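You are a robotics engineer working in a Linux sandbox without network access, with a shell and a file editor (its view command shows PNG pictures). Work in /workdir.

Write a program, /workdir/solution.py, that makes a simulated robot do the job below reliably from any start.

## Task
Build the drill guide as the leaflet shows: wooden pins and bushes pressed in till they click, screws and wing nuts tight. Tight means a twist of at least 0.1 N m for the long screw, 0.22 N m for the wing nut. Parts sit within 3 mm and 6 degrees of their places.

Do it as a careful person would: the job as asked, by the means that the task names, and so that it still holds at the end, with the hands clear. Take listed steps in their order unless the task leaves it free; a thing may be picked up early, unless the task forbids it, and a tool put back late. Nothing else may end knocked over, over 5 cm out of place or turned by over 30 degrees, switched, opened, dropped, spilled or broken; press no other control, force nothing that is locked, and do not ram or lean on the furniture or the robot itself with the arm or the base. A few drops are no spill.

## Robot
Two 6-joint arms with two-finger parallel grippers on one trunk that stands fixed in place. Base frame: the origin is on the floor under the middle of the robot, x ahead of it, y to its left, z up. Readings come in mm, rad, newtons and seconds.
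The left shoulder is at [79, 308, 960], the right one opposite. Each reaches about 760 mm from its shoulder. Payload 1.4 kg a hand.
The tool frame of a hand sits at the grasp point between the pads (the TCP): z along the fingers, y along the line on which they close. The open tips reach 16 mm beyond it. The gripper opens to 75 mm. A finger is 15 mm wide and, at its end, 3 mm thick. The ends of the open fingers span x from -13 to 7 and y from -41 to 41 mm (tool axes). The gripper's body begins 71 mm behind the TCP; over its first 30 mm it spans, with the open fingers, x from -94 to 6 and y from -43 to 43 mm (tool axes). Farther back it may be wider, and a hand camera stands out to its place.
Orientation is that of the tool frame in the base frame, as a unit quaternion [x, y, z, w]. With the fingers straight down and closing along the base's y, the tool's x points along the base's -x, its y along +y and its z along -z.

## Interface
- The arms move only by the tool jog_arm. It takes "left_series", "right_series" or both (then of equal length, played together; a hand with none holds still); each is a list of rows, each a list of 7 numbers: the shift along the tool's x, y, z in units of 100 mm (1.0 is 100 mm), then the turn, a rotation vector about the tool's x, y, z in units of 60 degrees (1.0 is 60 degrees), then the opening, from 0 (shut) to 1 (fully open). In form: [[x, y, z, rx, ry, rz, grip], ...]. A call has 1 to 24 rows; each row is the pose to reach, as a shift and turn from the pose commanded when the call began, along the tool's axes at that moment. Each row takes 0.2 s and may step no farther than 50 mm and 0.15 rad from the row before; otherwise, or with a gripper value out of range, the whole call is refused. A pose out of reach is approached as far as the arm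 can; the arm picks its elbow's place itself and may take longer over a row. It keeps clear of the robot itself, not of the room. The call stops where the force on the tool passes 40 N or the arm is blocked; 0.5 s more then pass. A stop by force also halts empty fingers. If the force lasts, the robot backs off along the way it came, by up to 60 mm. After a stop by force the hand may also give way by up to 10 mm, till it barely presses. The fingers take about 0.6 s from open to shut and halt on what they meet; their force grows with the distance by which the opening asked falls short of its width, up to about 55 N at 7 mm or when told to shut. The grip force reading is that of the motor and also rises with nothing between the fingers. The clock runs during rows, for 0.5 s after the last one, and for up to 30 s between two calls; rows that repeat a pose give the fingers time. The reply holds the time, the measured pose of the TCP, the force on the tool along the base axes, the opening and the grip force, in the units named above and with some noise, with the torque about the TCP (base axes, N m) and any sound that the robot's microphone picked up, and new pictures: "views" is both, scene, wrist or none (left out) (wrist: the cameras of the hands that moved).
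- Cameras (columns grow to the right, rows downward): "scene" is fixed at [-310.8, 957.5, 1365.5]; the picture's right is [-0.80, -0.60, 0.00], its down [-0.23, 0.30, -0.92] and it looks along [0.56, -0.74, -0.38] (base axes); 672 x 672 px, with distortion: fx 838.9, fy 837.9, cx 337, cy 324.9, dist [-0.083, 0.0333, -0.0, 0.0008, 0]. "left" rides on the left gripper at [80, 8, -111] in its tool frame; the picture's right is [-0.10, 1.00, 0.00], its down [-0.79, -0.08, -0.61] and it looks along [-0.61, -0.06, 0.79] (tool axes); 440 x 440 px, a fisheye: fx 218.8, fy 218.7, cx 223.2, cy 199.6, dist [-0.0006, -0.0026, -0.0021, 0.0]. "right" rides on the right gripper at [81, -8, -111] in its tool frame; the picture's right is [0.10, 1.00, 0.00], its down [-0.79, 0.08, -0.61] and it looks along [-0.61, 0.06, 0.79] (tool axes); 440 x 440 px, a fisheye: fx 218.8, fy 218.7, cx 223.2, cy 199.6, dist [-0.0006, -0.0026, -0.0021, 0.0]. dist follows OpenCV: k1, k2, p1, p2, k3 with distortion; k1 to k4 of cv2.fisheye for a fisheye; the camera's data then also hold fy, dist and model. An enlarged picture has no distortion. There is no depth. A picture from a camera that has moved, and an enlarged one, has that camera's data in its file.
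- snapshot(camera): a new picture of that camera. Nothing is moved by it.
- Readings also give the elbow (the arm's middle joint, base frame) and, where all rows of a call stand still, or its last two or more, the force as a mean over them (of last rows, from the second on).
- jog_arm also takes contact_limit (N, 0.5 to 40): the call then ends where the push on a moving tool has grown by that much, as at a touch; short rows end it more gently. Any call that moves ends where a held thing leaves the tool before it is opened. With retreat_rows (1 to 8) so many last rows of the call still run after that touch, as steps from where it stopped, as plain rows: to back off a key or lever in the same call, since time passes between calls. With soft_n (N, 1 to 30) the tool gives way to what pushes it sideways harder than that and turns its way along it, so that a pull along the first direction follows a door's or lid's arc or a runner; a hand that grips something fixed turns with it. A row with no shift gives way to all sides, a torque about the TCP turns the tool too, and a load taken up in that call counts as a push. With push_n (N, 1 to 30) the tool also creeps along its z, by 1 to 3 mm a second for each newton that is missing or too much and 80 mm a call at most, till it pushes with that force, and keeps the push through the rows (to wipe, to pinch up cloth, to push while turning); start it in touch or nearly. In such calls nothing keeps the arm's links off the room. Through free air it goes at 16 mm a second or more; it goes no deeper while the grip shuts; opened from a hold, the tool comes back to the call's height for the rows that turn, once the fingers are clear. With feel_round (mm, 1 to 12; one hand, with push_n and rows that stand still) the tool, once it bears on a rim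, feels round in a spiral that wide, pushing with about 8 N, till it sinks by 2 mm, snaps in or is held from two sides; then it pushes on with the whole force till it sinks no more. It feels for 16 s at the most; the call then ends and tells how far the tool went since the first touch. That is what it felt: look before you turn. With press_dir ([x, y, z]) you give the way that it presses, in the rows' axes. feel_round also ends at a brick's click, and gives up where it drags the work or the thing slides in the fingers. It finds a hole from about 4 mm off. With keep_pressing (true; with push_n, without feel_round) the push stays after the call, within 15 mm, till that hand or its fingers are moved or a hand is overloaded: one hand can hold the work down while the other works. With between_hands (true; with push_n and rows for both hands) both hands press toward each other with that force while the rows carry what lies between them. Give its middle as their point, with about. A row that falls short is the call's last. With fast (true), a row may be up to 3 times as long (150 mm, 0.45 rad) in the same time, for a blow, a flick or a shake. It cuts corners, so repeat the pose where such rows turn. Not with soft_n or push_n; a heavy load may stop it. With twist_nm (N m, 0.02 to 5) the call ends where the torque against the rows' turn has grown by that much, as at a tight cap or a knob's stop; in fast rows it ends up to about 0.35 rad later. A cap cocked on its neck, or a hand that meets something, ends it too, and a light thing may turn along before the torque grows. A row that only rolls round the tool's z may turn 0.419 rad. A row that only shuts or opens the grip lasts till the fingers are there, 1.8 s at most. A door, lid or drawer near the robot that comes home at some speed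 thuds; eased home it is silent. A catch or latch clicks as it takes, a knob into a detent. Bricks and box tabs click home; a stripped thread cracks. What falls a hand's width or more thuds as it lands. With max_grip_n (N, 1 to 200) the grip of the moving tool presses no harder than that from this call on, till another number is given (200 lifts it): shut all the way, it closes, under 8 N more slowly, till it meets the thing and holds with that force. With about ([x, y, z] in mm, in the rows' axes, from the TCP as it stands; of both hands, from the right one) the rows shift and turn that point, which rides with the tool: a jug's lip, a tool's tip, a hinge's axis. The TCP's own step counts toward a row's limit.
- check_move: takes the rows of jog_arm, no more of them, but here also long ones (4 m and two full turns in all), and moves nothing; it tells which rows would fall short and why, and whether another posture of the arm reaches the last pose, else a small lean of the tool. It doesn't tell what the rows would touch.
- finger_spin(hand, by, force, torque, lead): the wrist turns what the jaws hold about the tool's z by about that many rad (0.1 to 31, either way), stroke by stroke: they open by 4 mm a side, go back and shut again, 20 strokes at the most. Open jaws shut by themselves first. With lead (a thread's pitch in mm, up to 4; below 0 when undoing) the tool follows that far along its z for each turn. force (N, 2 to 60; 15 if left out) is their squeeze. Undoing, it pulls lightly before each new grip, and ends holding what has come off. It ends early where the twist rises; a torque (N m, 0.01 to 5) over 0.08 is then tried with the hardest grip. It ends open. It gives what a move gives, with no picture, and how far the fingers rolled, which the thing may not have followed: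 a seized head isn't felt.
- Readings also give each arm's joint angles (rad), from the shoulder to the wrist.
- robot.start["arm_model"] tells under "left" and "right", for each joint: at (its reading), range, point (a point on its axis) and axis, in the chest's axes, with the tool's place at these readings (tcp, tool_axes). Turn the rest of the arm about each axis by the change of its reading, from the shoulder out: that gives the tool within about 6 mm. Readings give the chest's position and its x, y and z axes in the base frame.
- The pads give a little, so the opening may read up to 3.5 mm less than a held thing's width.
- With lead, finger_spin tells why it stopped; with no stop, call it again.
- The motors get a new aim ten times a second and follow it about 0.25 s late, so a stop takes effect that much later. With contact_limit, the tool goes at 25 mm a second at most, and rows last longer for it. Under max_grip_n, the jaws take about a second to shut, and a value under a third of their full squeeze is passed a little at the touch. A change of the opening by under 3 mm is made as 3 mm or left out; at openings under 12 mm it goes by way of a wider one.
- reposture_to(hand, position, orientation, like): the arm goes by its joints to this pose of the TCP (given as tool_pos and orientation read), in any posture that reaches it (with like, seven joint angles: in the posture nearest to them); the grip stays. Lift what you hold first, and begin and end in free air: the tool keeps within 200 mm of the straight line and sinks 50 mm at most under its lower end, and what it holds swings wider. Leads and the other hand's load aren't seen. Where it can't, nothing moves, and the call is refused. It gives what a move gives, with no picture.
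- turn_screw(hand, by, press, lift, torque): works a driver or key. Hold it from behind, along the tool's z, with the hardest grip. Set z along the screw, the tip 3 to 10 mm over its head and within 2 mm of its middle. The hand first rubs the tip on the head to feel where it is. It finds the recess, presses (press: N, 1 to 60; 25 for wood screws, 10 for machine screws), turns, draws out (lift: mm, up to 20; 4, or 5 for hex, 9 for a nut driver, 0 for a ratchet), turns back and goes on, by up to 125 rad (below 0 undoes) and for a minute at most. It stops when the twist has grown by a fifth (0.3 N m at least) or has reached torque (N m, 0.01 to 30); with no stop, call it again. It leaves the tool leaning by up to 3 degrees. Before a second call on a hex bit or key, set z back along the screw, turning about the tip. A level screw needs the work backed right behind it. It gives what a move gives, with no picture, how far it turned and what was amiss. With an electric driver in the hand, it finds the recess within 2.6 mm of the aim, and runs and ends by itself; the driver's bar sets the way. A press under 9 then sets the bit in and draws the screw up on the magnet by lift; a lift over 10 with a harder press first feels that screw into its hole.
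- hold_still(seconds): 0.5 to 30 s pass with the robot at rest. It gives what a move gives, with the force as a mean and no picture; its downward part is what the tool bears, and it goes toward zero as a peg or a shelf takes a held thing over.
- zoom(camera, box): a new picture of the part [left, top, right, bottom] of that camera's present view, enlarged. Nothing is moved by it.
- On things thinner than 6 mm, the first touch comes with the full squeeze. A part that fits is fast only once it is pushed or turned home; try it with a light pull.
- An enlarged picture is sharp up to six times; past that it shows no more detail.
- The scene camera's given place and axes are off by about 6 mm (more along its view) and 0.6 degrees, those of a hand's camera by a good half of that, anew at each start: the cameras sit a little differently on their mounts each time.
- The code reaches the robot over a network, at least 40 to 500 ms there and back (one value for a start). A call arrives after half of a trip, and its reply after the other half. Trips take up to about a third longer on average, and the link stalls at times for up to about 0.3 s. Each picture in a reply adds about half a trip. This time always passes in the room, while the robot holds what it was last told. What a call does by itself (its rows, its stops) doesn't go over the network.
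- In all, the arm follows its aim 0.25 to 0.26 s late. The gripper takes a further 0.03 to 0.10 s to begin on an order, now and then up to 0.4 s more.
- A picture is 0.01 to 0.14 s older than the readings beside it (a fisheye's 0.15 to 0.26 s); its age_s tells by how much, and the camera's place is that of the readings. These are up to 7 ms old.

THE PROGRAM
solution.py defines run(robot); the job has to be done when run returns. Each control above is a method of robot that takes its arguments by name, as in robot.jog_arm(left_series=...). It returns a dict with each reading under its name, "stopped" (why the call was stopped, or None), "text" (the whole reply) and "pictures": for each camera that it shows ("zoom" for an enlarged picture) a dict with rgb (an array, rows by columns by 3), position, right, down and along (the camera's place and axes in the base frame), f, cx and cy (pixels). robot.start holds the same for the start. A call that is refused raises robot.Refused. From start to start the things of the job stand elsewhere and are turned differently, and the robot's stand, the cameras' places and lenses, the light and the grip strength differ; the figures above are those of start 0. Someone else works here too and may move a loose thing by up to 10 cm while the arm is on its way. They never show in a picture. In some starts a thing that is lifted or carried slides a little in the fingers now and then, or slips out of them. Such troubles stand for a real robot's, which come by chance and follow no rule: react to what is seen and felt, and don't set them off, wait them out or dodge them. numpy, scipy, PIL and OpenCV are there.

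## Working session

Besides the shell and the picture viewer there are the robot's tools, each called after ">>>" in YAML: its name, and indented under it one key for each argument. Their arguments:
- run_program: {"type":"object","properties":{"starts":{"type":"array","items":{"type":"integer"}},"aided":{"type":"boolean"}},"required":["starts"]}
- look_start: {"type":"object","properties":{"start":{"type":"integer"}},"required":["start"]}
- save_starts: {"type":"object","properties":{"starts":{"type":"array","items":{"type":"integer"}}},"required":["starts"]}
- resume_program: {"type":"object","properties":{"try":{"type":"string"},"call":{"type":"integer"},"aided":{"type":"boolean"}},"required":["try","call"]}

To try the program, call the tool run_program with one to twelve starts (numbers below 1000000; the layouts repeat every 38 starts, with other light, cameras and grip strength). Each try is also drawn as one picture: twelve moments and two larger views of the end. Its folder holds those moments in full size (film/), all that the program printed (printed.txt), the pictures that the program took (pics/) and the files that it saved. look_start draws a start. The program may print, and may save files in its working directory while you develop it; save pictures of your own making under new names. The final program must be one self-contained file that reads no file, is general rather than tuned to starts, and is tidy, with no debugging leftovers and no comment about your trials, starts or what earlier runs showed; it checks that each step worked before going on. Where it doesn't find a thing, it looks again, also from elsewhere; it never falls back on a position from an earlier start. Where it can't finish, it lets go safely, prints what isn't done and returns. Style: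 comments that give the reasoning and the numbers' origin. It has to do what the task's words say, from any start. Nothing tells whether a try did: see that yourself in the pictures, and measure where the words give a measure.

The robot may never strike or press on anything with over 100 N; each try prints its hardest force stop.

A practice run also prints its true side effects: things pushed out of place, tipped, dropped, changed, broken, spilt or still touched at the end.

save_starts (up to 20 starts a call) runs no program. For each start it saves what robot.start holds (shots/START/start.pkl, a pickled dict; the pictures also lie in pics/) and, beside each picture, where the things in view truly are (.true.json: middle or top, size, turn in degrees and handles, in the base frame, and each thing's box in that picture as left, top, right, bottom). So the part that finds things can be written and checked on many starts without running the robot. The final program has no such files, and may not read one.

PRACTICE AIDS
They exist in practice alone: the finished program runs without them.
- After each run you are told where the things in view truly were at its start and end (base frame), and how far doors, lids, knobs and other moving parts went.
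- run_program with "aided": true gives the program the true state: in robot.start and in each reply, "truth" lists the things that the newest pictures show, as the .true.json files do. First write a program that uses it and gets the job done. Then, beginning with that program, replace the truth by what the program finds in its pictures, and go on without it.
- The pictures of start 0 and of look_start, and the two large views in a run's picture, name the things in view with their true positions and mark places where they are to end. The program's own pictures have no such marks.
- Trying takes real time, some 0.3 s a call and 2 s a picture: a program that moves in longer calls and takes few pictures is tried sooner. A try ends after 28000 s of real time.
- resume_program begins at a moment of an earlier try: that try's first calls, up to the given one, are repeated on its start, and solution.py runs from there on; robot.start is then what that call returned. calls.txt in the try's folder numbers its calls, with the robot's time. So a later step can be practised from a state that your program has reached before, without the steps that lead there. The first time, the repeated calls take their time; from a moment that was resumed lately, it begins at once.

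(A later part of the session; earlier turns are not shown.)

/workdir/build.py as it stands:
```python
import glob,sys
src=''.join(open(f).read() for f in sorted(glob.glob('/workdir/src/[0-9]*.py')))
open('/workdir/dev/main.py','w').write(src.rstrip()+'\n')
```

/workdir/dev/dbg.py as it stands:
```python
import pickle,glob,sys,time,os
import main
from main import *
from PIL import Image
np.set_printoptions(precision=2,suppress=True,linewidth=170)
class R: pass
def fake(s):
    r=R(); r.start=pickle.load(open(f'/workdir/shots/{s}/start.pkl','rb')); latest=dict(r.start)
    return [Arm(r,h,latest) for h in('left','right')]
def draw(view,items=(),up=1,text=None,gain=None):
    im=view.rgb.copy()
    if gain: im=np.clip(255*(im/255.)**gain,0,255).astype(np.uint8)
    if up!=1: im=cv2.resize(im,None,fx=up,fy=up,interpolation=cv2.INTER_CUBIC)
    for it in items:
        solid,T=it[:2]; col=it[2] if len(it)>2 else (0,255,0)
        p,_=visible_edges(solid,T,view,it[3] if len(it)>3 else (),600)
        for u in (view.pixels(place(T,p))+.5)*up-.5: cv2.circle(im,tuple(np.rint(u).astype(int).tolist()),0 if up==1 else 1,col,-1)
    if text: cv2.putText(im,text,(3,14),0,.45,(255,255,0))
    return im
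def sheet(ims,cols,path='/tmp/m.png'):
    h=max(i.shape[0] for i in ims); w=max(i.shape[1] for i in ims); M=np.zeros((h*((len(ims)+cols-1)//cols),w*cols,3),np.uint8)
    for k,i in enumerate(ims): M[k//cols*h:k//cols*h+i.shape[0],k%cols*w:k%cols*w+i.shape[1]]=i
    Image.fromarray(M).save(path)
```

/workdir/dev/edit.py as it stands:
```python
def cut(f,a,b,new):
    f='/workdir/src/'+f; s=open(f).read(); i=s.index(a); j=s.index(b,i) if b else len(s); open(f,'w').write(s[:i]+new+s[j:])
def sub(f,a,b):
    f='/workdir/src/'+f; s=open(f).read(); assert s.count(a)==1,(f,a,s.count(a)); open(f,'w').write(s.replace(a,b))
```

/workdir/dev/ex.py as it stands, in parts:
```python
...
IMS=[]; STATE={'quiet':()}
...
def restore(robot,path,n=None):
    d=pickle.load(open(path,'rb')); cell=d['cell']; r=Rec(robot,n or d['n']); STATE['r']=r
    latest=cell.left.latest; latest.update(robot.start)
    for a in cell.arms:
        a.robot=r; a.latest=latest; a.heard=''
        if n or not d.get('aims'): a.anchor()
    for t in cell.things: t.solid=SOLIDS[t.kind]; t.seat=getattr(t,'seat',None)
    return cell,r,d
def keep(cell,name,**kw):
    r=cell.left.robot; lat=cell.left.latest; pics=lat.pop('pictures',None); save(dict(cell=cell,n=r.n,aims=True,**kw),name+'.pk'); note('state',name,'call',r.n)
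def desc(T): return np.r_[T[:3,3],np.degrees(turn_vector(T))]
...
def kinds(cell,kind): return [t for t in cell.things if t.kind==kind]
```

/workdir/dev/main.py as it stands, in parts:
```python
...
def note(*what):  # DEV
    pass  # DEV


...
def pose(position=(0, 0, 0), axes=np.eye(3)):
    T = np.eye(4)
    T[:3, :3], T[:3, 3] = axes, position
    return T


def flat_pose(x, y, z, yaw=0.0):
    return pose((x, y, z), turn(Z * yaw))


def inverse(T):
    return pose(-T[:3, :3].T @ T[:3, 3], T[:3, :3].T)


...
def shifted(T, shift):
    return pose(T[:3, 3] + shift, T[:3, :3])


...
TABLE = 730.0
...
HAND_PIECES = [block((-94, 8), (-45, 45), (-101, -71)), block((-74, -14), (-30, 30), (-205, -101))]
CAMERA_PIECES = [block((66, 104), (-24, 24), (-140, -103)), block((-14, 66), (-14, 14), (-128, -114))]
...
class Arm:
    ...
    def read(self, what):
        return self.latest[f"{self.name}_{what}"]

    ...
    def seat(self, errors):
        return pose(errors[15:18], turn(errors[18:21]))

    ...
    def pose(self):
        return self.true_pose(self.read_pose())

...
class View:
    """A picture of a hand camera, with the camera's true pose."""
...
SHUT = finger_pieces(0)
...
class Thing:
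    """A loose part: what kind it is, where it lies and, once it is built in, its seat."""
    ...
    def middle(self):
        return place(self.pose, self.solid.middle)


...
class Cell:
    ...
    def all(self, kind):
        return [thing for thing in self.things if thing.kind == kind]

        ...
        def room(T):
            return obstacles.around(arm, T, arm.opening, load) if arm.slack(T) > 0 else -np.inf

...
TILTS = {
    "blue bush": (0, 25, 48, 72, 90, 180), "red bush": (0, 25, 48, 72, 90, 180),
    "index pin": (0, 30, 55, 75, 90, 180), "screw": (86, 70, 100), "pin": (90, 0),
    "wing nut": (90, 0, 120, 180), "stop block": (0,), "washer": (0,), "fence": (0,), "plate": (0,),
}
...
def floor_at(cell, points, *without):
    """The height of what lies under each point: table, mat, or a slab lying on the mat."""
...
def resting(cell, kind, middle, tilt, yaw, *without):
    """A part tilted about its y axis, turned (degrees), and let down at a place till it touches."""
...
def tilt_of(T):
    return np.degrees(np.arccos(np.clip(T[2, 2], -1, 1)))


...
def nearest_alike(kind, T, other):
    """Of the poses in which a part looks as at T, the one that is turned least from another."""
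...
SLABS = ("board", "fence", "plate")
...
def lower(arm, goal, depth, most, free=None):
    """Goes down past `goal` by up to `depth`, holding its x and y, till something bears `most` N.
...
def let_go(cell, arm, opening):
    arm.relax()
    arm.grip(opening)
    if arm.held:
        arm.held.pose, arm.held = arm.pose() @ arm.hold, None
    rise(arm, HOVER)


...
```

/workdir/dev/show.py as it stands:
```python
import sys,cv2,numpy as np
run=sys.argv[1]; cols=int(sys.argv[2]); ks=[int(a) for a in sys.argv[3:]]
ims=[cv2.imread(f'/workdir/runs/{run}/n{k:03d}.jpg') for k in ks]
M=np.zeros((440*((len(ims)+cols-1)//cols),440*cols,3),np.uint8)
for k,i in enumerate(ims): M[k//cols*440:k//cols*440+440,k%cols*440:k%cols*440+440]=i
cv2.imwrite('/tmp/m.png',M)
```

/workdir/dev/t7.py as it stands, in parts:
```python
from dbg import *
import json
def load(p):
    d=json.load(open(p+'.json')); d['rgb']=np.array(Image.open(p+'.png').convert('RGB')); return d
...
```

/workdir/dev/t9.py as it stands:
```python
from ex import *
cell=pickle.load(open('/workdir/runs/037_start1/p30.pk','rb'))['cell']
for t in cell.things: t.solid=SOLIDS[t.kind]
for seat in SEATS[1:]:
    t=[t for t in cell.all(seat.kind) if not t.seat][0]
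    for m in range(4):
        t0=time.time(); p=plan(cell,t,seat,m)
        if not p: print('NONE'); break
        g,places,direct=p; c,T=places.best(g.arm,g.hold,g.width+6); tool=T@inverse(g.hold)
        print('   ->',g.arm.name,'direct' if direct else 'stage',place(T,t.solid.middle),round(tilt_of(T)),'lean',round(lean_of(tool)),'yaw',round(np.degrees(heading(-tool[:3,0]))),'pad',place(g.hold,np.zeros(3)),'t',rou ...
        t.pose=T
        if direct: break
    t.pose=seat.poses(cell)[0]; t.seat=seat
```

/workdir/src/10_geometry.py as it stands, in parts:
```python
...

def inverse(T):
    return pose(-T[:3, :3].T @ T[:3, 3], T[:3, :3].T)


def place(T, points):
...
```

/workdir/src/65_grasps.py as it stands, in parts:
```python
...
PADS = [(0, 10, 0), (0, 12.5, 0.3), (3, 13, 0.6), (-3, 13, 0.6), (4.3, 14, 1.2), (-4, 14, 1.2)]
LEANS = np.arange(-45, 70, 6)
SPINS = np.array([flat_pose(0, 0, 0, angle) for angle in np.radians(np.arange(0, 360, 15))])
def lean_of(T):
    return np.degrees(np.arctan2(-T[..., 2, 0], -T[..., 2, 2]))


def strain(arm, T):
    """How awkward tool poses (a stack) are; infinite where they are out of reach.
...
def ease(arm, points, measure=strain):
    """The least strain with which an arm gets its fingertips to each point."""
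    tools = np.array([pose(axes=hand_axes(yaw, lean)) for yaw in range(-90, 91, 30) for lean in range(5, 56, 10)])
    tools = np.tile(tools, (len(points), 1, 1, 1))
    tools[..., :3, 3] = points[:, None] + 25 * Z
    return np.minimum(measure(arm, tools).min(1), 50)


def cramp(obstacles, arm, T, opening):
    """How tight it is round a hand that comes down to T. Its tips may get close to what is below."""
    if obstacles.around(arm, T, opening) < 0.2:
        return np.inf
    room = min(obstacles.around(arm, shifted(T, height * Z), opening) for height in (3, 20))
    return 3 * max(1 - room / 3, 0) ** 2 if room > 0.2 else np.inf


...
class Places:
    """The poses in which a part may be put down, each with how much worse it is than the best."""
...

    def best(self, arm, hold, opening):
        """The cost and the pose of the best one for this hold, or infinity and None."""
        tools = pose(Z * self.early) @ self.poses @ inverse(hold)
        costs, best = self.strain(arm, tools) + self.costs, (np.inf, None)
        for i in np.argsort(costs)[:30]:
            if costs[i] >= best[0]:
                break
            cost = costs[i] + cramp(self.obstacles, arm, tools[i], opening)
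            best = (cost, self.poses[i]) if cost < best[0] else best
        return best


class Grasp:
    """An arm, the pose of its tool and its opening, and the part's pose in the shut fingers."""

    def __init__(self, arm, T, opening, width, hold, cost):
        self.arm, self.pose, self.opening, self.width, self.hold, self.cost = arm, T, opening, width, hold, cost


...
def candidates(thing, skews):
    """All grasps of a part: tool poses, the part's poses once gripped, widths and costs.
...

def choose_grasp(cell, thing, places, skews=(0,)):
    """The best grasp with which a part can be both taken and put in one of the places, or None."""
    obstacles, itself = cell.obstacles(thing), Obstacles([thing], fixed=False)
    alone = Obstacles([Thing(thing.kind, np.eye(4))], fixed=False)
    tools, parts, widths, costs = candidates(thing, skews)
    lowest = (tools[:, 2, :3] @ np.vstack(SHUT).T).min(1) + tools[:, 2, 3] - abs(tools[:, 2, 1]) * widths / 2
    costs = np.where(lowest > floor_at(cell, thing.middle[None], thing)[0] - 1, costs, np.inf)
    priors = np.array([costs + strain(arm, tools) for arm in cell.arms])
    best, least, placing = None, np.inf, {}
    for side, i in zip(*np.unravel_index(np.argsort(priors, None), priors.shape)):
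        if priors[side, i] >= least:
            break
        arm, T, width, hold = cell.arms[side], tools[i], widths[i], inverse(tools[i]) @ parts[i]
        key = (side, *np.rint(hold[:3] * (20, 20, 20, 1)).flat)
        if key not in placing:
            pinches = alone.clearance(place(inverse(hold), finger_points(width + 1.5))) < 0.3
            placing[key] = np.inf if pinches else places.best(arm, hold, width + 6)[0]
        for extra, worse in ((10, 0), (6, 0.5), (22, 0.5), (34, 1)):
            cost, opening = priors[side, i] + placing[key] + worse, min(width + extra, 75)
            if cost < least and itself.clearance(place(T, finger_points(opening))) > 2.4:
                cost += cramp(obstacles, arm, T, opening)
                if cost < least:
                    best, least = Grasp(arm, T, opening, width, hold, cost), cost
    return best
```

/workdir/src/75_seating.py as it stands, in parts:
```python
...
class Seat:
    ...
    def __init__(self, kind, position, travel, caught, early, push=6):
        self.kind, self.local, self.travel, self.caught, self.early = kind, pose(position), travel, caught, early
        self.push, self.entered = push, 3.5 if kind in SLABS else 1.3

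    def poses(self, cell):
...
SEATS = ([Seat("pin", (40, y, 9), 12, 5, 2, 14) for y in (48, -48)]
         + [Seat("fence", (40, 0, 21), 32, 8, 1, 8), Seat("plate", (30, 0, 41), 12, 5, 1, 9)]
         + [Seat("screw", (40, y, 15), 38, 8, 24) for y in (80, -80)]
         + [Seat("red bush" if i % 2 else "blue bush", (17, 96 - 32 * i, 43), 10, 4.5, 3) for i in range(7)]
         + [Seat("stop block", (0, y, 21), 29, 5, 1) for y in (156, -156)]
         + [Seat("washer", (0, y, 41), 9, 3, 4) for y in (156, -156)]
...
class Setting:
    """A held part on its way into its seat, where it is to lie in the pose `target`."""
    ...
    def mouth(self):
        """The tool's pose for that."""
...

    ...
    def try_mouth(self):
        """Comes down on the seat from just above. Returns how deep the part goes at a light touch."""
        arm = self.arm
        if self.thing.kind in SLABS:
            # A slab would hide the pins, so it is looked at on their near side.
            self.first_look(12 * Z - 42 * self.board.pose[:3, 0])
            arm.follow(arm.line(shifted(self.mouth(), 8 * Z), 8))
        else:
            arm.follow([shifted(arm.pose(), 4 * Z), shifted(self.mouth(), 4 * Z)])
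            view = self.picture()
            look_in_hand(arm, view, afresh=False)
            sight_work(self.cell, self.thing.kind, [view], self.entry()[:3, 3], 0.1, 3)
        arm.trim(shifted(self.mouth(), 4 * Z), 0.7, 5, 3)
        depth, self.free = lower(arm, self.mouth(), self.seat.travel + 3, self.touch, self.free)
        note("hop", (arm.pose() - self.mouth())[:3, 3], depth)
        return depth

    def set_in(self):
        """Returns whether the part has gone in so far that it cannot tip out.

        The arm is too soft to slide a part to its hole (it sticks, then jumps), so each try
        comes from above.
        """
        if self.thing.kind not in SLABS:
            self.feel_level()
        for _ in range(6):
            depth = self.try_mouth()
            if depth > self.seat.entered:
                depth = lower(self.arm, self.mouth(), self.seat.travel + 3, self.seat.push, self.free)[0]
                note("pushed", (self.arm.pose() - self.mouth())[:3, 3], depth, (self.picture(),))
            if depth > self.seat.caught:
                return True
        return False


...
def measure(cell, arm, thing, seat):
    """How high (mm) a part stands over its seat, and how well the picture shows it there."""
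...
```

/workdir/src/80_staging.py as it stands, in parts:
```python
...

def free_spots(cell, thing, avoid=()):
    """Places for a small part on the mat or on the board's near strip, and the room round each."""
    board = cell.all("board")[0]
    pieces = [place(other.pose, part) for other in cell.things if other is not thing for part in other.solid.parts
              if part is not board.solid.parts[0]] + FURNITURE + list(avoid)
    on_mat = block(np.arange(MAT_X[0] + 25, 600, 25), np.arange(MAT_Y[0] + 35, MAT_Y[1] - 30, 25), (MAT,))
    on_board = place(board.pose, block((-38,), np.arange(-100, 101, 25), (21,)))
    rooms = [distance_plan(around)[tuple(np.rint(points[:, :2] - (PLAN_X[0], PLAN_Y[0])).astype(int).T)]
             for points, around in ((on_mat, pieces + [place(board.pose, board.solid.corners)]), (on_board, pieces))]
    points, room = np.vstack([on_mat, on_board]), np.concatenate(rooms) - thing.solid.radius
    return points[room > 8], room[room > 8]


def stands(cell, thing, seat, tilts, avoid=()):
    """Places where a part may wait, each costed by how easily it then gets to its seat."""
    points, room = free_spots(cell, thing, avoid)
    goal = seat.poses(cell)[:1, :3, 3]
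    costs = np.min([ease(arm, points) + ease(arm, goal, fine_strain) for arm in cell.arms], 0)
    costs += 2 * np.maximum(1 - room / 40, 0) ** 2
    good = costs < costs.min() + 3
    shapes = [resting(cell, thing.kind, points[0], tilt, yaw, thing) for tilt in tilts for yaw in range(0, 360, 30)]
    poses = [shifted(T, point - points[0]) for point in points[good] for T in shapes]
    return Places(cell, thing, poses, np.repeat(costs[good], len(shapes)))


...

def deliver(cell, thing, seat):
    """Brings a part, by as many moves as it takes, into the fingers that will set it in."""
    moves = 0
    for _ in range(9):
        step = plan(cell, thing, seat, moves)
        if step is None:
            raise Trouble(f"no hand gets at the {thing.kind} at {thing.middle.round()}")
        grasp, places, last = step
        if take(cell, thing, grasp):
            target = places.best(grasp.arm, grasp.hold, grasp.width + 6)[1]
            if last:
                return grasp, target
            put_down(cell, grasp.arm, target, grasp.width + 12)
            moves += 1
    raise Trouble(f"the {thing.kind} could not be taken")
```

>>> resume_program:
  try: "runs/039_start1"
  call: 359

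```text
start 1: the program ran to its end; ended at 560 s after 63 calls; force stops 0; side effects: none; picture: runs/040_start1/film.png
truly, at the start (base frame, mm): guide fence middle [355.0, -112.0, 752.0], turned -90.0 degrees; bush plate middle [285.0, -112.0, 748.0], turned -90.0 degrees; stop block middle [263.0, -304.0, 752.0], turned 74.0 degrees; wide washer middle [375.0, -362.0, 753.0], turned -90.0 degrees; stop block middle [256.0, -367.0, 752.0], turned 109.0 degrees; wide washer middle [375.0, -422.0, 753.0], turned -90.0 degrees; index pin middle [286.0, 70.0, 762.0], turned 119.0 degrees; blue drill bush middle [235.0, 220.0, 752.0], turned -147.0 degrees; red drill bush middle [265.0, 158.0, 752.0], turned 107.0 degrees; blue drill bush middle [332.0, 207.0, 753.0], turned -84.0 degrees; red drill bush middle [465.0, 236.0, 752.0], turned 31.0 degrees; blue drill bush middle [237.0, 305.0, 752.0], turned 131.0 degrees; red drill bush middle [379.0, 158.0, 752.0], turned 106.0 degrees; blue drill bush middle [230.0, 162.0, 752.0], turned 78.0 degrees; locating pin middle [425.0, 288.0, 764.0], turned -90.0 degrees; long screw middle [260.0, 34.0, 746.0], turned -19.0 degrees
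truly, at the end (base frame, mm): guide fence middle [510.0, -112.0, 773.0], turned -90.0 degrees; bush plate middle [500.0, -112.0, 789.0], turned -90.0 degrees; stop block middle [263.0, -304.0, 752.0], turned 74.0 degrees; wide washer middle [375.0, -362.0, 753.0], turned -90.0 degrees; stop block middle [256.0, -367.0, 752.0], turned 109.0 degrees; wide washer middle [375.0, -422.0, 753.0], turned -90.0 degrees; index pin middle [286.0, 70.0, 762.0], turned 119.0 degrees; blue drill bush middle [235.0, 220.0, 752.0], turned -147.0 degrees; red drill bush middle [265.0, 158.0, 752.0], turned 107.0 degrees; blue drill bush middle [335.0, 208.0, 751.0], turned -90.0 degrees; red drill bush middle [465.0, 236.0, 752.0], turned 31.0 degrees; blue drill bush middle [237.0, 305.0, 752.0], turned 131.0 degrees; red drill bush middle [379.0, 158.0, 752.0], turned 106.0 degrees; blue drill bush middle [230.0, 162.0, 752.0], turned 78.0 degrees; locating pin middle [510.0, -160.0, 773.0], turned 4.0 degrees; long screw middle [260.0, 33.0, 746.0], turned -19.0 degrees
[361] in hand fence 0.79 [ 0.1 -0.5  1.6] [ 0.2 -0.2  0. ] #0
[361] work fence 0.77 [-1.2 -0.6 -1. ] -0.20 #1
[377] hop [  0.1  -0.2 -32.9] 31.50
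[380] pushed [ -0.4  -0.1 -34.3] 31.98 #2
[384] work fence 0.69 [-0.   0.4  1.5] 0.14 #3
[384] high 0.83 [ 0.2  0.3 -1.3] #4
[384] m -1.34 0.83
[384] state b2 call 384
[397] grip 49.80 50 [-1.3 -0.3 -4.6] [ 0.3  0.1 -0.1]
[398] state a3 call 398
[400] in hand plate 0.80 [ 0.2 -0.8  3.2] [ 0.5 -0.3  0. ] #6
[400] work plate 0.75 [ 0.4 -0.9 -0.4] -0.21 #7
[415] hop [ -0.3   0.2 -13.7] 11.73
[418] pushed [ -0.8   0.3 -14.7] 11.85 #8
[422] work plate 0.57 [-1.  -0.4  0.5] 0.20 #9
[422] high 0.65 [0.3 0.5 1. ] #10
[422] m 1.01 0.65
[422] state b3 call 422
```

```bash
cd /workdir/dev && python - <<'E'
from edit import *
cut('80_staging.py','def stands(','def deliver(','''def upright_stands(cell, thing, seat):
    """Places where a part may stand and wait, each costed by how easily it then gets to its seat."""
    points, crowding = free_spots(cell, thing)
    goal = seat.poses(cell)[:1, :3, 3]
    costs = crowding + np.min([ease(arm, points) + ease(arm, goal, fine_strain) for arm in cell.arms], 0)
    good = costs < costs.min() + 3
    poses, totals = [], []
    for tilt, yaw in itertools.product(RIGHTS_ITSELF.get(thing.kind, (0,)), range(0, 360, 30)):
        T = resting(cell, thing.kind, points[0], tilt, yaw, thing)
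        poses += [shifted(T, point - points[0]) for point in points[good]]
        totals += list(costs[good] + abs(tilt) / 12)
    return Places(cell, thing, poses, totals)


def lying_stands(cell, thing, places):
    """Places where a part may lie and wait, each costed by the grasp that then takes it to `places`.

    To end upright it has to be taken with the hand leaning far over, so its heading matters.
    """
    points, crowding = free_spots(cell, thing)
    shape = resting(cell, thing.kind, Z * TABLE, 86 if thing.kind == "screw" else 90, 0, thing)
    moves = np.array([flat_pose(*(point - Z * TABLE), yaw) for point in points for yaw in np.arange(24) * np.pi / 12])
    tools, parts, widths, costs = candidates(Thing(thing.kind, shape), (0,))
    usable = np.nonzero((costs < 0.7) & (lowest_of_hand(tools, widths) > TABLE + 0.3))[0]
    onward = []
    for arm in cell.arms:
        holds = [(i, inverse(tools[i]) @ parts[i]) for i in usable]
        holds.sort(key=lambda pair: costs[pair[0]] + places.bounds(arm, pair[1]).min())
        onward += [(arm, i, costs[i] + places.best(arm, hold, widths[i] + 6)[0]) for i, hold in holds[:10]]
    totals = np.array([cost + strain(arm, moves @ tools[i]) for arm, i, cost in onward]) + np.repeat(crowding, 24)
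    fetching = np.min([ease(arm, points) + ease(arm, thing.middle[None]) for arm in cell.arms], 0)
    poses, worths = [], []
    for k in np.argsort(totals.min(0) + np.repeat(fetching, 24))[:40]:
        arm, i, _ = onward[totals[:, k].argmin()]
        worth = totals[:, k].min() + cramp(places.obstacles, arm, moves[k] @ tools[i], widths[i] + 10)
        # Rolled over it lies the same, but can be put there from another hold.
        poses += [moves[k] @ shape, moves[k] @ shape @ flat_pose(0, 0, 0, np.pi)]
        worths += [worth, worth]
    return Places(cell, thing, poses, worths)


def plan(cell, thing, seat, moves):
    """The next move of a part: a grasp, its places, and whether they are the seat. None if there is none.

    moves: how often it has been put down already. Each time makes another one less welcome.
    """
    options, bother = [], 2.5 + 3 * moves

    def consider(places, extra):
        grasp = choose_grasp(cell, thing, places)
        if grasp:
            options.append((grasp.cost + extra, grasp, places, not extra))

    def wanting(level):
        return not options or min(option[0] for option in options) > level

    places = Places(cell, thing, seat.poses(cell), early=seat.early, measure=fine_strain)
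    consider(places, 0)
    if thing.kind not in SLABS + ("screw",) and wanting(bother):
        places, bother = upright_stands(cell, thing, seat), bother
        consider(places, bother)
        bother += 2.5
    if 90 in TILTS[thing.kind] + (90,) * (thing.kind == "screw") and wanting(bother + 5):
        consider(lying_stands(cell, thing, places), bother)
    note("plan", thing.kind, thing.middle, round(tilt_of(thing.pose)), [(round(float(o[0]), 1), o[1].arm.name[0], round(lean_of(o[1].pose)), o[3]) for o in options])
    return min(options, key=lambda option: option[0])[1:] if options else None


''')
sub('80_staging.py','''    points, room = np.vstack([on_mat, on_board]), np.concatenate(rooms) - thing.solid.radius
    return points[room > 8], room[room > 8]
''','''    points, room = np.vstack([on_mat, on_board]), np.concatenate(rooms) - thing.solid.radius
    return points[room > 8], 2 * np.maximum(1 - room[room > 8] / 40, 0) ** 2
''')
sub('80_staging.py','and the room round each."""','and how crowded each is."""')
sub('80_staging.py','def free_spots(','''# Tilts (degrees) from which a part settles upright when it is let go: half of what would tip it.
RIGHTS_ITSELF = {"wing nut": (0, -11, 11, -22, 22), "blue bush": (0, -7, 7), "red bush": (0, -7, 7)}


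def free_spots(''')
sub('65_grasps.py','LEANS = np.arange(-45, 70, 6)','LEANS = np.r_[-45:-30:3, -27:36:6, 36:52:3, 57, 63]')
cut('65_grasps.py','    def best(self','class Grasp','''    def bounds(self, arm, hold):
        """What each costs with this hold at the least, before the room round the hand is looked at."""
        return self.strain(arm, pose(Z * self.early) @ self.poses @ inverse(hold)) + self.costs

    def best(self, arm, hold, opening):
        """The cost and the pose of the best one for this hold, or infinity and None."""
        costs, best = self.bounds(arm, hold), (np.inf, None)
        for i in np.argsort(costs)[:30]:
            if costs[i] >= best[0]:
                break
            cost = costs[i] + cramp(self.obstacles, arm, shifted(self.poses[i] @ inverse(hold), Z * self.early), opening)
            best = (cost, self.poses[i]) if cost < best[0] else best
        return best


''')
sub('65_grasps.py','''    lowest = (tools[:, 2, :3] @ np.vstack(SHUT).T).min(1) + tools[:, 2, 3] - abs(tools[:, 2, 1]) * widths / 2
    costs = np.where(lowest > floor_at(cell, thing.middle[None], thing)[0] - 1, costs, np.inf)
''','''    floor = floor_at(cell, thing.middle[None], thing)[0]
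    costs = np.where(lowest_of_hand(tools, widths, floor - TABLE) > floor, costs, np.inf)
''')
sub('65_grasps.py','def choose_grasp(','''def lowest_of_hand(tools, widths, drop=0.0):
    """The height of the hand's lowest point for each tool pose. Its body may hang `drop` over an edge."""
    fingers = (tools[:, 2, :3] @ np.vstack(SHUT).T).min(1) - abs(tools[:, 2, 1]) * widths / 2
    body = (tools[:, 2, :3] @ np.vstack(HAND_PIECES + CAMERA_PIECES).T).min(1) - 5
    return tools[:, 2, 3] + np.minimum(fingers, body + drop)


def choose_grasp(''')
E
cd ..; python build.py; cd dev; sed -i "s#037_start1/p30.pk#040_start1/b3.pk#; s/SEATS\[1:\]/SEATS[4:]/" t9.py; OMP_NUM_THREADS=1 python t9.py | grep -v -A1 "bush" | grep -v "bush" | cut -c1-150
```

```text
[] plan screw [357.3  32.4 750. ] 71 [(6.1, 'l', 33, True)]
   -> left direct [609.1 -34.  779.7] 0 lean -38 yaw -150 pad [-13.    0.   33.5] t 1.8
[] plan screw [571.9 191.5 746.5] 83 [(8.0, 'r', 39, True), (16.9, 'l', -9, False)]
   -> right direct [ 609.6 -194.1  779.7] 0 lean -44 yaw -105 pad [-15.2  -0.   31.6] t 2.1
   -> left direct [586.  -18.1 797.2] 0 lean 15 yaw -30 pad [ 4.5  0.  26.4] t 0.1
   -> right direct [586.1 -50.1 797.2] 0 lean 20 yaw 105 pad [ 5.7  0.  26. ] t 0.1
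   -> right direct [586.2 -82.1 797.2] 0 lean 3 yaw 105 pad [ 0.9  0.  27. ] t 0.6
   -> left direct [ 586.3 -114.2  797.2] 0 lean 31 yaw -45 pad [ 8.8  0.  24.5] t 0.2
   -> right direct [ 586.5 -146.2  797.2] 0 lean 33 yaw 0 pad [ 9.3  0.  24.3] t 0.7
   -> right direct [ 586.6 -178.2  797.2] 0 lean 15 yaw 0 pad [ 4.4  0.  26.4] t 0.0
   -> right direct [ 586.7 -210.2  797.2] 0 lean 18 yaw 0 pad [ 5.1 -0.  26.2] t 0.2
[] plan stop block [ 362.7 -305.1  752.6] 0 [(2.9, 'r', 15, False)]
   -> right stage [ 420. -102.  752.] 0 lean 15 yaw 90 pad [ 3.4  0.  22.6] t 1.3
[] plan stop block [ 420. -102.  752.] 0 [(0.0, 'l', 15, True)]
   -> left direct [568.8  41.9 774.7] 0 lean 15 yaw 0 pad [ 3.4  0.  22.6] t 0.0
[] plan stop block [ 355.8 -367.8  752.3] 0 [(0.9, 'r', -3, True)]
   -> right direct [ 569.9 -270.3  774.7] 0 lean -3 yaw 0 pad [-0.7  0.  23. ] t 0.4
[] plan washer [ 475. -362.  753.] 0 [(0.7, 'r', 21, True)]
   -> right direct [568.8  41.9 785.7] 0 lean 21 yaw 0 pad [ 3.4  0.  13.9] t 0.3
[] plan washer [ 475. -422.  753.] 0 [(0.4, 'r', 9, True)]
   -> right direct [ 569.9 -270.3  785.7] 0 lean 9 yaw 0 pad [ 0.2  0.  13.5] t 0.2
[] plan wing nut [ 582.9 -380.8  749.7] 93 [(7.5, 'r', 48, True), (7.4, 'r', 48, False)]
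   -> right stage [ 345.  -177.   753.6] 22 lean -23 yaw 60 pad [-10.6   0.   23.1] t 6.8
[] plan wing nut [ 345.  -177.   753.6] 22 [(2.7, 'r', 3, True)]
   -> right direct [568.8  41.9 796.2] 0 lean -19 yaw 150 pad [-4.9 -0.  26.7] t 1.2
[] plan wing nut [ 575.8 -489.4  749.6] 84 [(10.0, 'r', 15, False)]
   -> right stage [ 370.  -202.   749.5] 90 lean 9 yaw 75 pad [14.8  0.   7.7] t 16.5
[] plan wing nut [ 370.  -202.   749.5] 90 [(15.7, 'r', -42, True), (10.2, 'r', -27, False)]
   -> right stage [ 570.  -377.   752.8] 11 lean 52 yaw 60 pad [13.4  0.  19.3] t 11.2
[] plan wing nut [ 570.  -377.   752.8] 11 [(0.1, 'r', 9, True)]
   -> right direct [ 569.9 -270.3  796.2] 0 lean 20 yaw -75 pad [ 5.1  0.  24.1] t 0.0
[] plan index pin [385.8  69.6 764. ] 0 [(0.0, 'r', 15, True)]
   -> right direct [ 610.4 -114.1  807.2] 0 lean 15 yaw 0 pad [ 8.   0.  39.9] t 0.0
```

```bash
cd /workdir/dev && python - <<'E'
from edit import *
sub('75_seating.py','depth, self.free = lower(arm, self.mouth(), self.seat.travel + 3, self.touch, self.free)','depth, self.free = lower(arm, self.mouth(), self.seat.depth, self.touch, self.free)')
sub('75_seating.py','depth = lower(self.arm, self.mouth(), self.seat.travel + 3, self.seat.push, self.free)[0]','depth = lower(self.arm, self.mouth(), self.seat.depth, self.seat.push, self.free)[0]')
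sub('75_seating.py',"        self.push, self.entered = push, 3.5 if kind in SLABS else 1.3\n","        self.push, self.entered, self.depth = push, 3.5 if kind in SLABS else 1.3, travel - early + 2\n")
E
cd ..; python build.py; cat > solution.py <<'E'
import sys; sys.path.insert(0,'/workdir/dev')
from ex import *
STATE['quiet']=('lower','slide','push',); STATE['views']=True
def run(robot):
  try:
    cell,r,d=restore(robot,'/workdir/runs/040_start1/b3.pk'); board=kinds(cell,'board')[0]
    for t in cell.things:
        if t.seat: t.pose=nearest_alike(t.kind,board.pose@t.seat.local,t.pose)
    for k in (4,5):
        seat=SEATS[k]
        t=[t for t in cell.all(seat.kind) if not t.seat][0]
        g,target=deliver(cell,t,seat); keep(cell,f'a{k}',g=g,target=target)
        if not Setting(cell,g.arm,seat,target).set_in(): return
        let_go(cell,g.arm,g.width+12); t.seat=seat; note('m',*measure(cell,g.arm,t,seat)); keep(cell,f'b{k}')
  finally: sheet(IMS,6,'m.png')
E
```

```text
(no output)
```

>>> resume_program:
  try: "runs/040_start1"
  call: 422

```text
start 1: the program crashed; ended at 793 s after 167 calls; force stops 0; side effects: jig screw2 is still touched; picture: runs/041_start1/film.png
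truly, at the start (base frame, mm): guide fence middle [355.0, -112.0, 752.0], turned -90.0 degrees; bush plate middle [285.0, -112.0, 748.0], turned -90.0 degrees; stop block middle [263.0, -304.0, 752.0], turned 74.0 degrees; wide washer middle [375.0, -362.0, 753.0], turned -90.0 degrees; stop block middle [256.0, -367.0, 752.0], turned 109.0 degrees; wide washer middle [375.0, -422.0, 753.0], turned -90.0 degrees; index pin middle [286.0, 70.0, 762.0], turned 119.0 degrees; blue drill bush middle [235.0, 220.0, 752.0], turned -147.0 degrees; red drill bush middle [265.0, 158.0, 752.0], turned 107.0 degrees; blue drill bush middle [332.0, 207.0, 753.0], turned -84.0 degrees; red drill bush middle [465.0, 236.0, 752.0], turned 31.0 degrees; blue drill bush middle [237.0, 305.0, 752.0], turned 131.0 degrees; red drill bush middle [379.0, 158.0, 752.0], turned 106.0 degrees; blue drill bush middle [230.0, 162.0, 752.0], turned 78.0 degrees; locating pin middle [425.0, 288.0, 764.0], turned -90.0 degrees; long screw middle [260.0, 34.0, 746.0], turned -19.0 degrees
truly, at the end (base frame, mm): guide fence middle [510.0, -112.0, 773.0], turned -90.0 degrees; bush plate middle [500.0, -112.0, 789.0], turned -90.0 degrees; stop block middle [263.0, -304.0, 752.0], turned 74.0 degrees; wide washer middle [375.0, -362.0, 753.0], turned -90.0 degrees; stop block middle [256.0, -367.0, 752.0], turned 109.0 degrees; wide washer middle [375.0, -422.0, 753.0], turned -90.0 degrees; index pin middle [293.0, 93.0, 750.0], turned 150.0 degrees; blue drill bush middle [235.0, 220.0, 752.0], turned -147.0 degrees; red drill bush middle [265.0, 158.0, 752.0], turned 107.0 degrees; blue drill bush middle [335.0, 208.0, 751.0], turned -90.0 degrees; red drill bush middle [465.0, 236.0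, 752.0], turned 31.0 degrees; blue drill bush middle [237.0, 305.0, 752.0], turned 131.0 degrees; red drill bush middle [379.0, 158.0, 752.0], turned 106.0 degrees; blue drill bush middle [230.0, 162.0, 752.0], turned 78.0 degrees; locating pin middle [510.0, -160.0, 773.0], turned 3.0 degrees; long screw middle [510.0, -32.0, 783.0], turned -89.0 degrees
grip 3.30 6 [-2.7  1.4 -1.2] [-0.1 -0.2 -0. ]
[437] state a4 call 437
[441] in hand screw 0.90 [-1.2 -0.8  1.6] [ 0.5  0.5 -0.1] #2
[441] work screw 0.80 [-0.7 -2.  -2.9] -0.12 #3
[449] felt 3.28 2.50
[451] in hand screw 0.88 [ 0.  -0.4 -2. ] [ 0.6 -0.7 -0. ] #4
[451] work screw 0.90 [ 1.  -0.  -0.1] -0.66 #5
[463] hop [ 1.3 -0.7 -3.1] 2.51
[466] pushed [ 0.9 -0.1 -5.2] 3.53 #6
[468] in hand screw 0.92 [-0.2 -0.1 -0.8] [ 0.1 -0.7  0.1] #7
[468] work screw 0.81 [ 2.   1.5 -0.1] -1.11 #8
[476] hop [ -0.1  -0.6 -12.3] 11.50
[479] pushed [ -1.4  -0.9 -15. ] 13.16 #9
[483] work screw 0.84 [ 1.1  0.6 -3.8] -0.99 #10
[483] high 0.88 [ 0.1  0.  -1.4] #11
[483] m -1.42 0.88
[483] state b4 call 483
[483] plan screw [571.9 191.5 746.5] 83 [(6.7, 'r', 42, True)]
[488] look screw 0.78 [-0.2  3.1 -0.4] 85.31 #12
[488] plan screw [571.7 194.6 746.1] 85 [(7.7, 'r', 42, True), (12.5, 'l', -3, False)]
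[490] look screw 0.76 [0.2 0.6 0.2] 85.39 #13
[498] grip 3.00 6 [-2.  -1.3  0.5] [-0.5  1.  -0.3]
[499] state a5 call 499
[503] in hand screw 0.88 [0.4 0.1 1. ] [-1.   1.   0.2] #14
[503] work screw 0.47 [  5.3 -16.   -0.9] -0.70 #15
[507] felt -4.22 3.30
[509] in hand screw 0.28 [ 0.  -0.3  0.2] [ 0.3 -0.2  0. ] #16
[509] work screw 0.00 [  2.9 -51.2   0. ] -0.68 #17
[543] hop [ -0.1 113.3  37.2] -40.15
[546] in hand screw 0.24 [ 0.2 -0.1  0.1] [-0.2 -0.  -0.1] #18
[546] work screw 0.00 [  2.9 -51.3   0. ] -0.68 #19
[579] hop [  0.8 101.8  27.6] -27.77
[581] in hand screw 0.34 [-0.1  0.5 -0.1] [-1.   0.5 -0.2] #20
[581] work screw 0.00 [  2.9 -51.2   0. ] -0.68 #21
Traceback (most recent call last):
  File "solution.py", line 13, in run
    if not Setting(cell,g.arm,seat,target).set_in(): return
           ~~~~~~~~~~~~~~~~~~~~~~~~~~~~~~~~~~~~~~^^
  File "/workdir/dev/main.py", line 1761, in set_in
    depth = self.try_mouth()
  File "/workdir/dev/main.py", line 1748, in try_mouth
    depth, self.free = lower(arm, self.mouth(), self.seat.depth, self.touch, self.free)
                       ~~~~~^^^^^^^^^^^^^^^^^^^^^^^^^^^^^^^^^^^^^^^^^^^^^^^^^^^^^^^^^^^
  File "/workdir/dev/main.py", line 1558, in lower
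    raise Trouble(f"the {arm.name} hand was stopped on its way down: {stopped}")
main.Trouble: the right hand was stopped on its way down: a pose was out of reach
```

```bash
cd /workdir/runs/041_start1 && python /workdir/dev/show.py 041_start1 4 1 2 4 5 6 11 14 15; head -5 printed.txt; awk '$1>=499 && $1<=509' log.txt | grep -v NOTE | sed 's/{.*} ->//; s/{"right.*//' | cut -c1-170
```

```text
[422] plan screw [357.3  32.4 750. ] 71 [(6.1, 'l', 33, True)]
[427] look screw 0.85 [ 0.3 -1.7 -0.3] 86.34 #0
[427] plan screw [357.7  30.6 749.7] 86 [(9.7, 'l', 39, True), (14.9, 'l', 9, False)]
[429] look screw 0.84 [0.7 0.9 0.7] 86.16 #1
[436] grip 3.30 6 [-2.7  1.4 -1.2] [-0.1 -0.2 -0. ]
499 jog_arm r n=9 [-28.9, -0.6, -23.2, 0.1, -1.3, -0.4, 0.0]  t=689.4 p=[461.9, 194.1, 788.4] F=[-0.6, -0.5, -1.2] T=[0.01, -0.03, 0.01] w=3.0/55.3 
500 jog_arm r n=24 [116.9, -113.2, -233.8, 16.1, 58.4, -30.8, 0.0]  t=695.1 p=[512.8, -69.6, 870.2] F=[-1.9, -2.0, -1.2] T=[0.07, 0.02, 0.03] w=3.0/54.5 
501 jog_arm r n=16 [106.2, 38.7, 35.7, -7.3, 30.7, -29.8, 0.0]  t=698.9 p=[499.5, -187.6, 861.8] F=[0.4, 0.4, 0.8] T=[0.03, 0.04, -0.04] w=3.0/54.5 
502 snapshot r
503 zoom r
504 jog_arm r n=11 [-16.2, 9.3, 45.7, -0.2, -11.4, 3.8, 0.0]  t=702.3 p=[506.0, -214.6, 822.2] F=[1.1, 2.4, 1.1] T=[0.24, 0.09, 0.06] w=3.0/55.3 
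505 jog_arm r n=2 [-0.6, 0.7, 3.5, -0.2, 0.2, 0.1, 0.0]  t=703.3 p=[506.7, -215.1, 822.1] F=[0.9, 3.5, 1.7] T=[0.38, 0.16, 0.15] w=3.0/55.4 
506 jog_arm r n=2 [-0.8, 1.1, 3.3, -0.2, 0.2, 0.0, 0.0]  t=704.4 p=[506.5, -215.5, 821.8] F=[-2.6, 1.3, 2.7] T=[0.16, 0.09, 0.15] w=3.0/54.6 
507 jog_arm r n=2 [-0.8, 1.0, 3.4, -0.2, 0.2, 0.1, 0.0]  t=705.4 p=[507.1, -216.1, 821.6] F=[-1.1, 3.3, 5.0] T=[0.47, 0.27, 0.16] w=3.0/54.7 
508 jog_arm r n=11 [-63.9, -93.3, -256.7, 14.9, 50.7, -35.9, 0.0]  t=708.2 p=[479.7, 13.4, 954.8] F=[-1.4, -4.3, -0.3] T=[0.05, 0.04, -0.02] w=3.0/55.0 
509 zoom r
```

View /tmp/m.png

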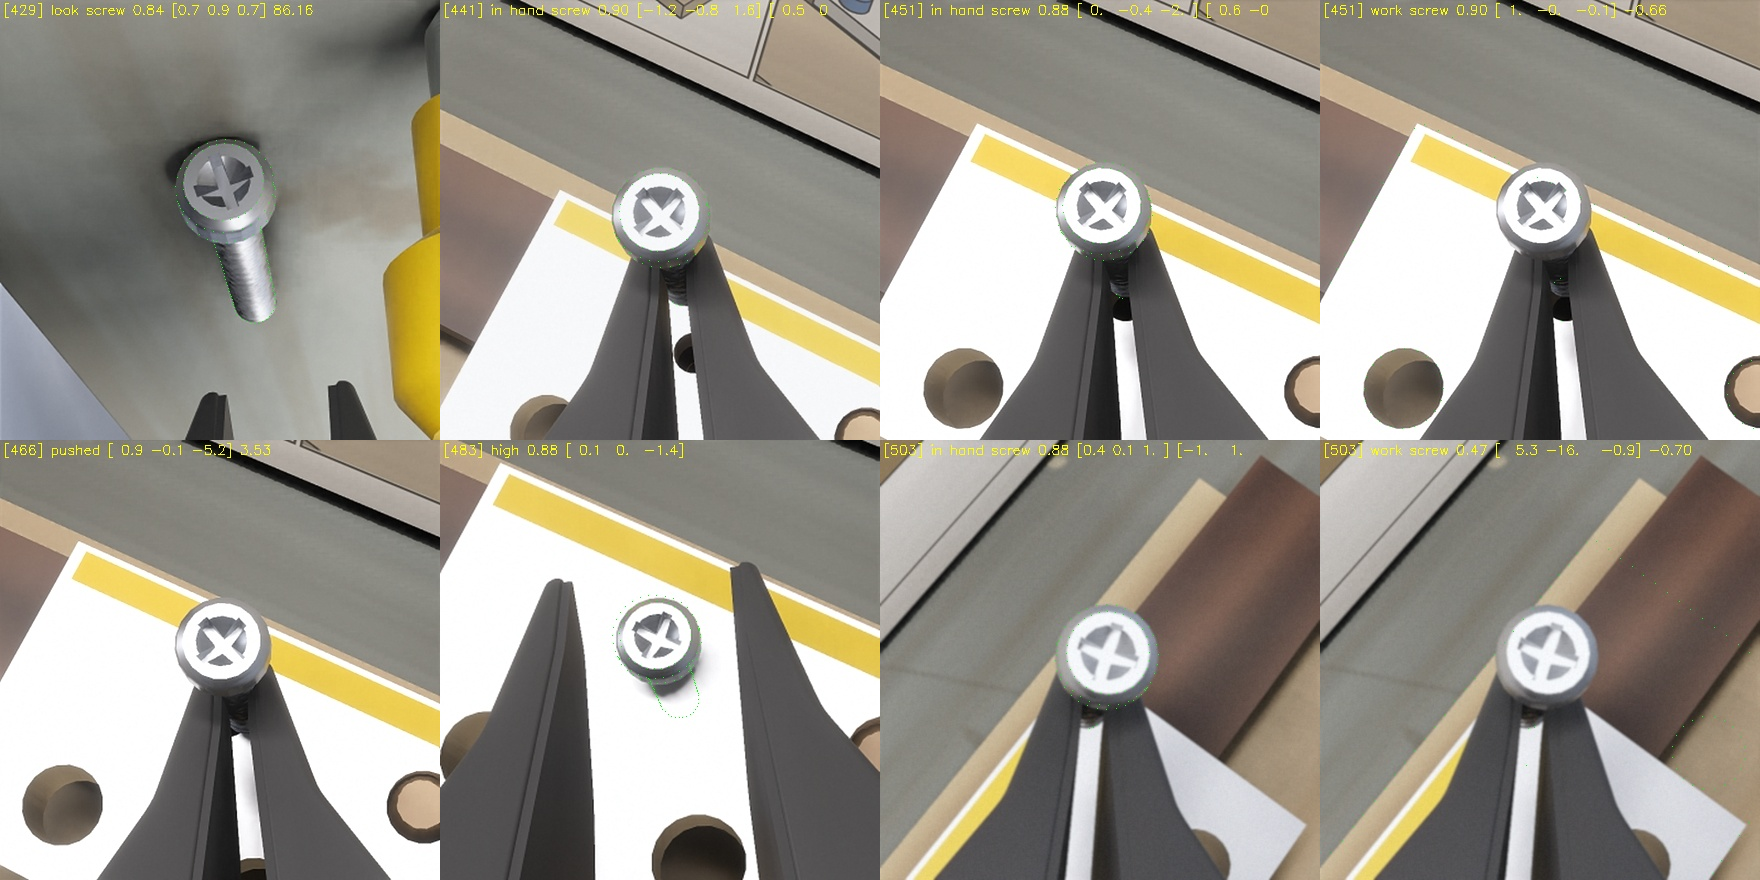

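```bash
cd /workdir && cat > /tmp/a.py <<'E'
import sys; sys.path.insert(0,'/workdir/dev')
from ex import *
import json
from PIL import Image
d=pickle.load(open('/workdir/runs/041_start1/a5.pk','rb')); cell=d['cell']; arm=cell.right
w,view,T=pickle.load(open('/workdir/runs/041_start1/v014.pk','rb'))
print(desc(view.tool),np.degrees(view.q),desc(T),[ (t.kind,desc(t.pose)) for t in cell.things[:3]])
print(desc(d['target']),desc(arm.hold)); print(arm.errors[:3],np.degrees(arm.errors[3:9]),arm.errors[9:15]*1000,view.torques)
fs=sorted(glob.glob('/workdir/runs/041_start1/pics/*right.json')); print(fs)
p=json.load(open(fs[-1])); p['rgb']=np.array(Image.open(fs[-1][:-4]+'png').convert('RGB')); v=View(arm,p)
items=[(t.solid,t.pose,(255,0,0)) for t in cell.things[:3]]
sheet([draw(view,items,up=2),draw(v,items,up=2)],2,'/tmp/m.png')
E
sed -i 's/^import json/import json,glob/' /tmp/a.py; OMP_NUM_THREADS=1 python /tmp/a.py
```

```text
[ 606.5 -189.4  863.4  123.3  -66.4   59.2] [ 34.9  51.2  -7.4  51.9 -53.4 -83.6] [ 615.6 -206.8  836.1  -10.1    9.   121.9] [('plate', array([ 600.5, -118.9,  777.8,    0. ,    0. ,   -1. ])), ('board', array([ 569.3, -118.4,  736.8,    0. ,    0. ,   -1. ])), ('fence', array([ 610.9, -119.1,  757.8,    0. ,    0. ,   -1. ]))]
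[ 609.4 -204.1  751.8    0.     0.   119. ] [-11.1  -0.   32.7  -0.  136.7   0. ]
[113.4   1.    2.9] [ 0.2 -1.4 -0.2  1.5 -1.  -0.8] [ 0.   1.3  6.1  9.5 48.9 -0. ] [ 0.  10.8  4.3 -0.1  0.5 -0. ]
['/workdir/runs/041_start1/pics/561_right.json']
```

View /tmp/m.png

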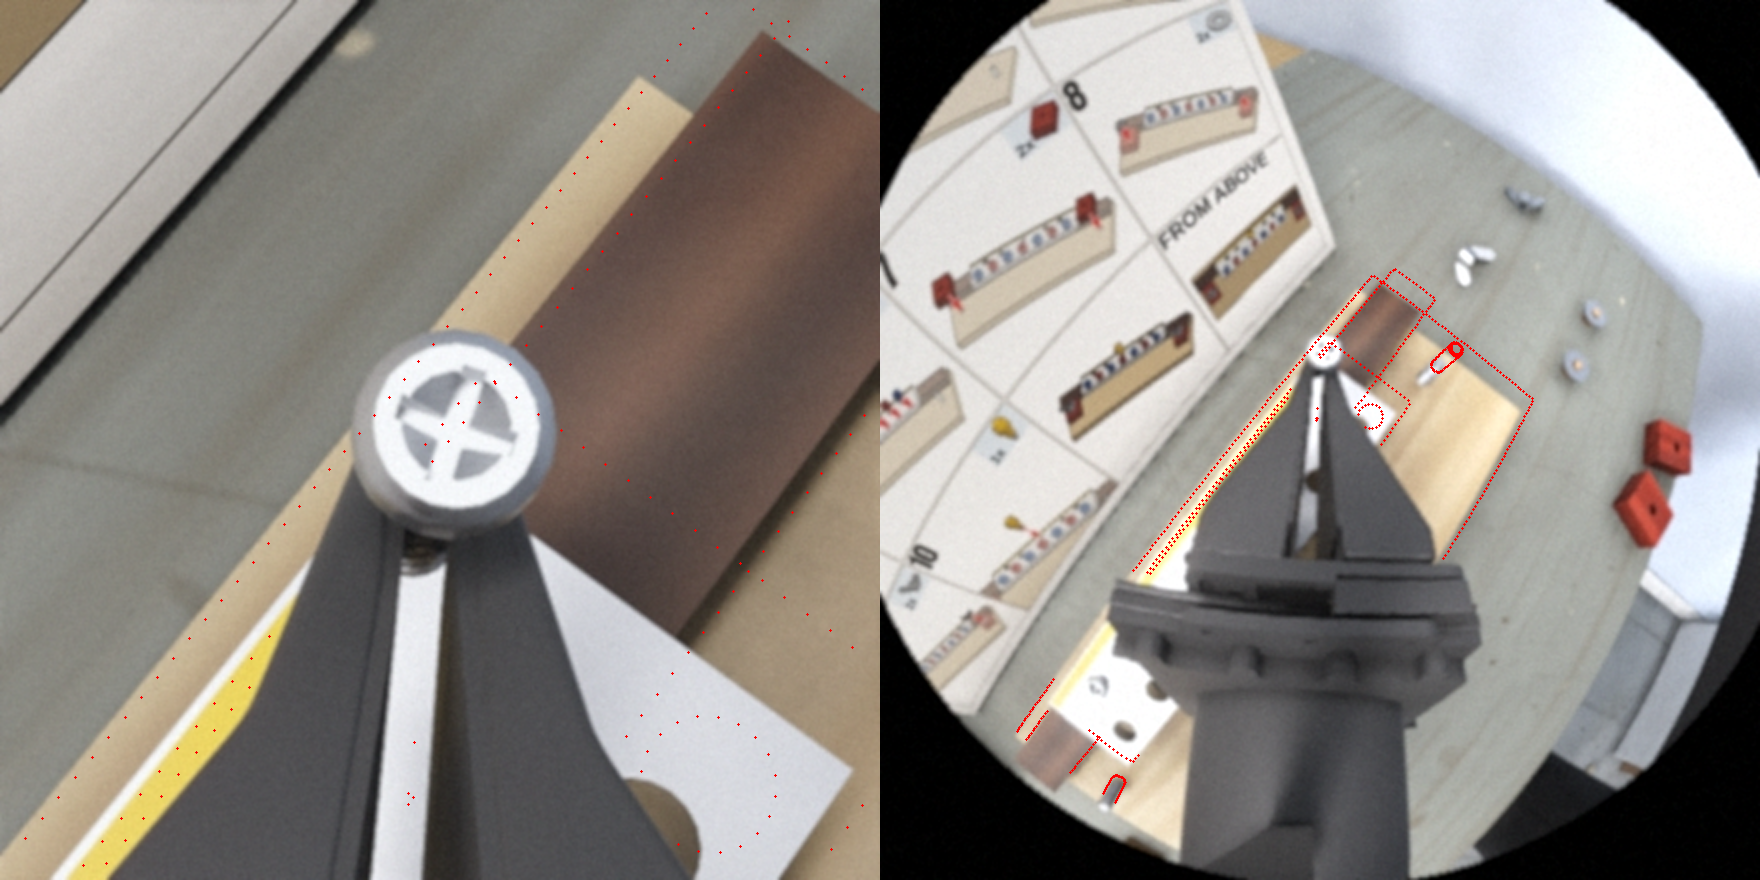

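```bash
cd /workdir/dev && python - <<'E'
from edit import *
sub('10_geometry.py','''def inverse(T):
    return pose(-T[:3, :3].T @ T[:3, 3], T[:3, :3].T)
''','''def inverse(T):
    """A true inverse: with the transpose, rounding errors would triple at each update of a pose."""
    return np.linalg.inv(T)
''')
s=open('ex.py').read()
s=s.replace("t.seat=getattr(t,'seat',None)","t.seat=getattr(t,'seat',None); t.pose=pose(t.pose[:3,3],Rotation.from_matrix(t.pose[:3,:3]).as_matrix())")
open('ex.py','w').write(s)
E
cd ..; python build.py; python - <<'E'
import sys; sys.path.insert(0,'/workdir/dev')
from ex import *
for f in ('040_start1/b3','041_start1/b4'):
    c=pickle.load(open(f'/workdir/runs/{f}.pk','rb'))['cell']; print(desc(c.things[1].pose),np.linalg.svd(c.things[1].pose[:3,:3])[1].tolist())
E
cat > solution.py <<'E'
import sys; sys.path.insert(0,'/workdir/dev')
from ex import *
STATE['quiet']=('lower','slide','push',); STATE['views']=True
def run(robot):
  try:
    cell,r,d=restore(robot,'/workdir/runs/041_start1/a5.pk'); board=kinds(cell,'board')[0]
    board.pose=flat_pose(572,-112,742,0)
    for t in cell.things:
        if t.seat: t.pose=board.pose@t.seat.local
    for k in (5,):
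        seat=SEATS[k]; g=d['g']; t=g.arm.held; target=nearest_alike('screw',board.pose@seat.local,d['target'])
        if not Setting(cell,g.arm,seat,target).set_in(): return
        let_go(cell,g.arm,g.width+12); t.seat=seat; note('m',*measure(cell,g.arm,t,seat)); keep(cell,f'b{k}')
  finally: sheet(IMS,6,'m.png')
E
```

```text
[ 569.3 -114.2  743.7    0.     0.     0.2] [1.000747669521503, 1.0004722673610666, 1.0]
[ 569.3 -118.4  736.8    0.     0.    -1. ] [1.062408608541761, 1.038985364744544, 1.0]
```

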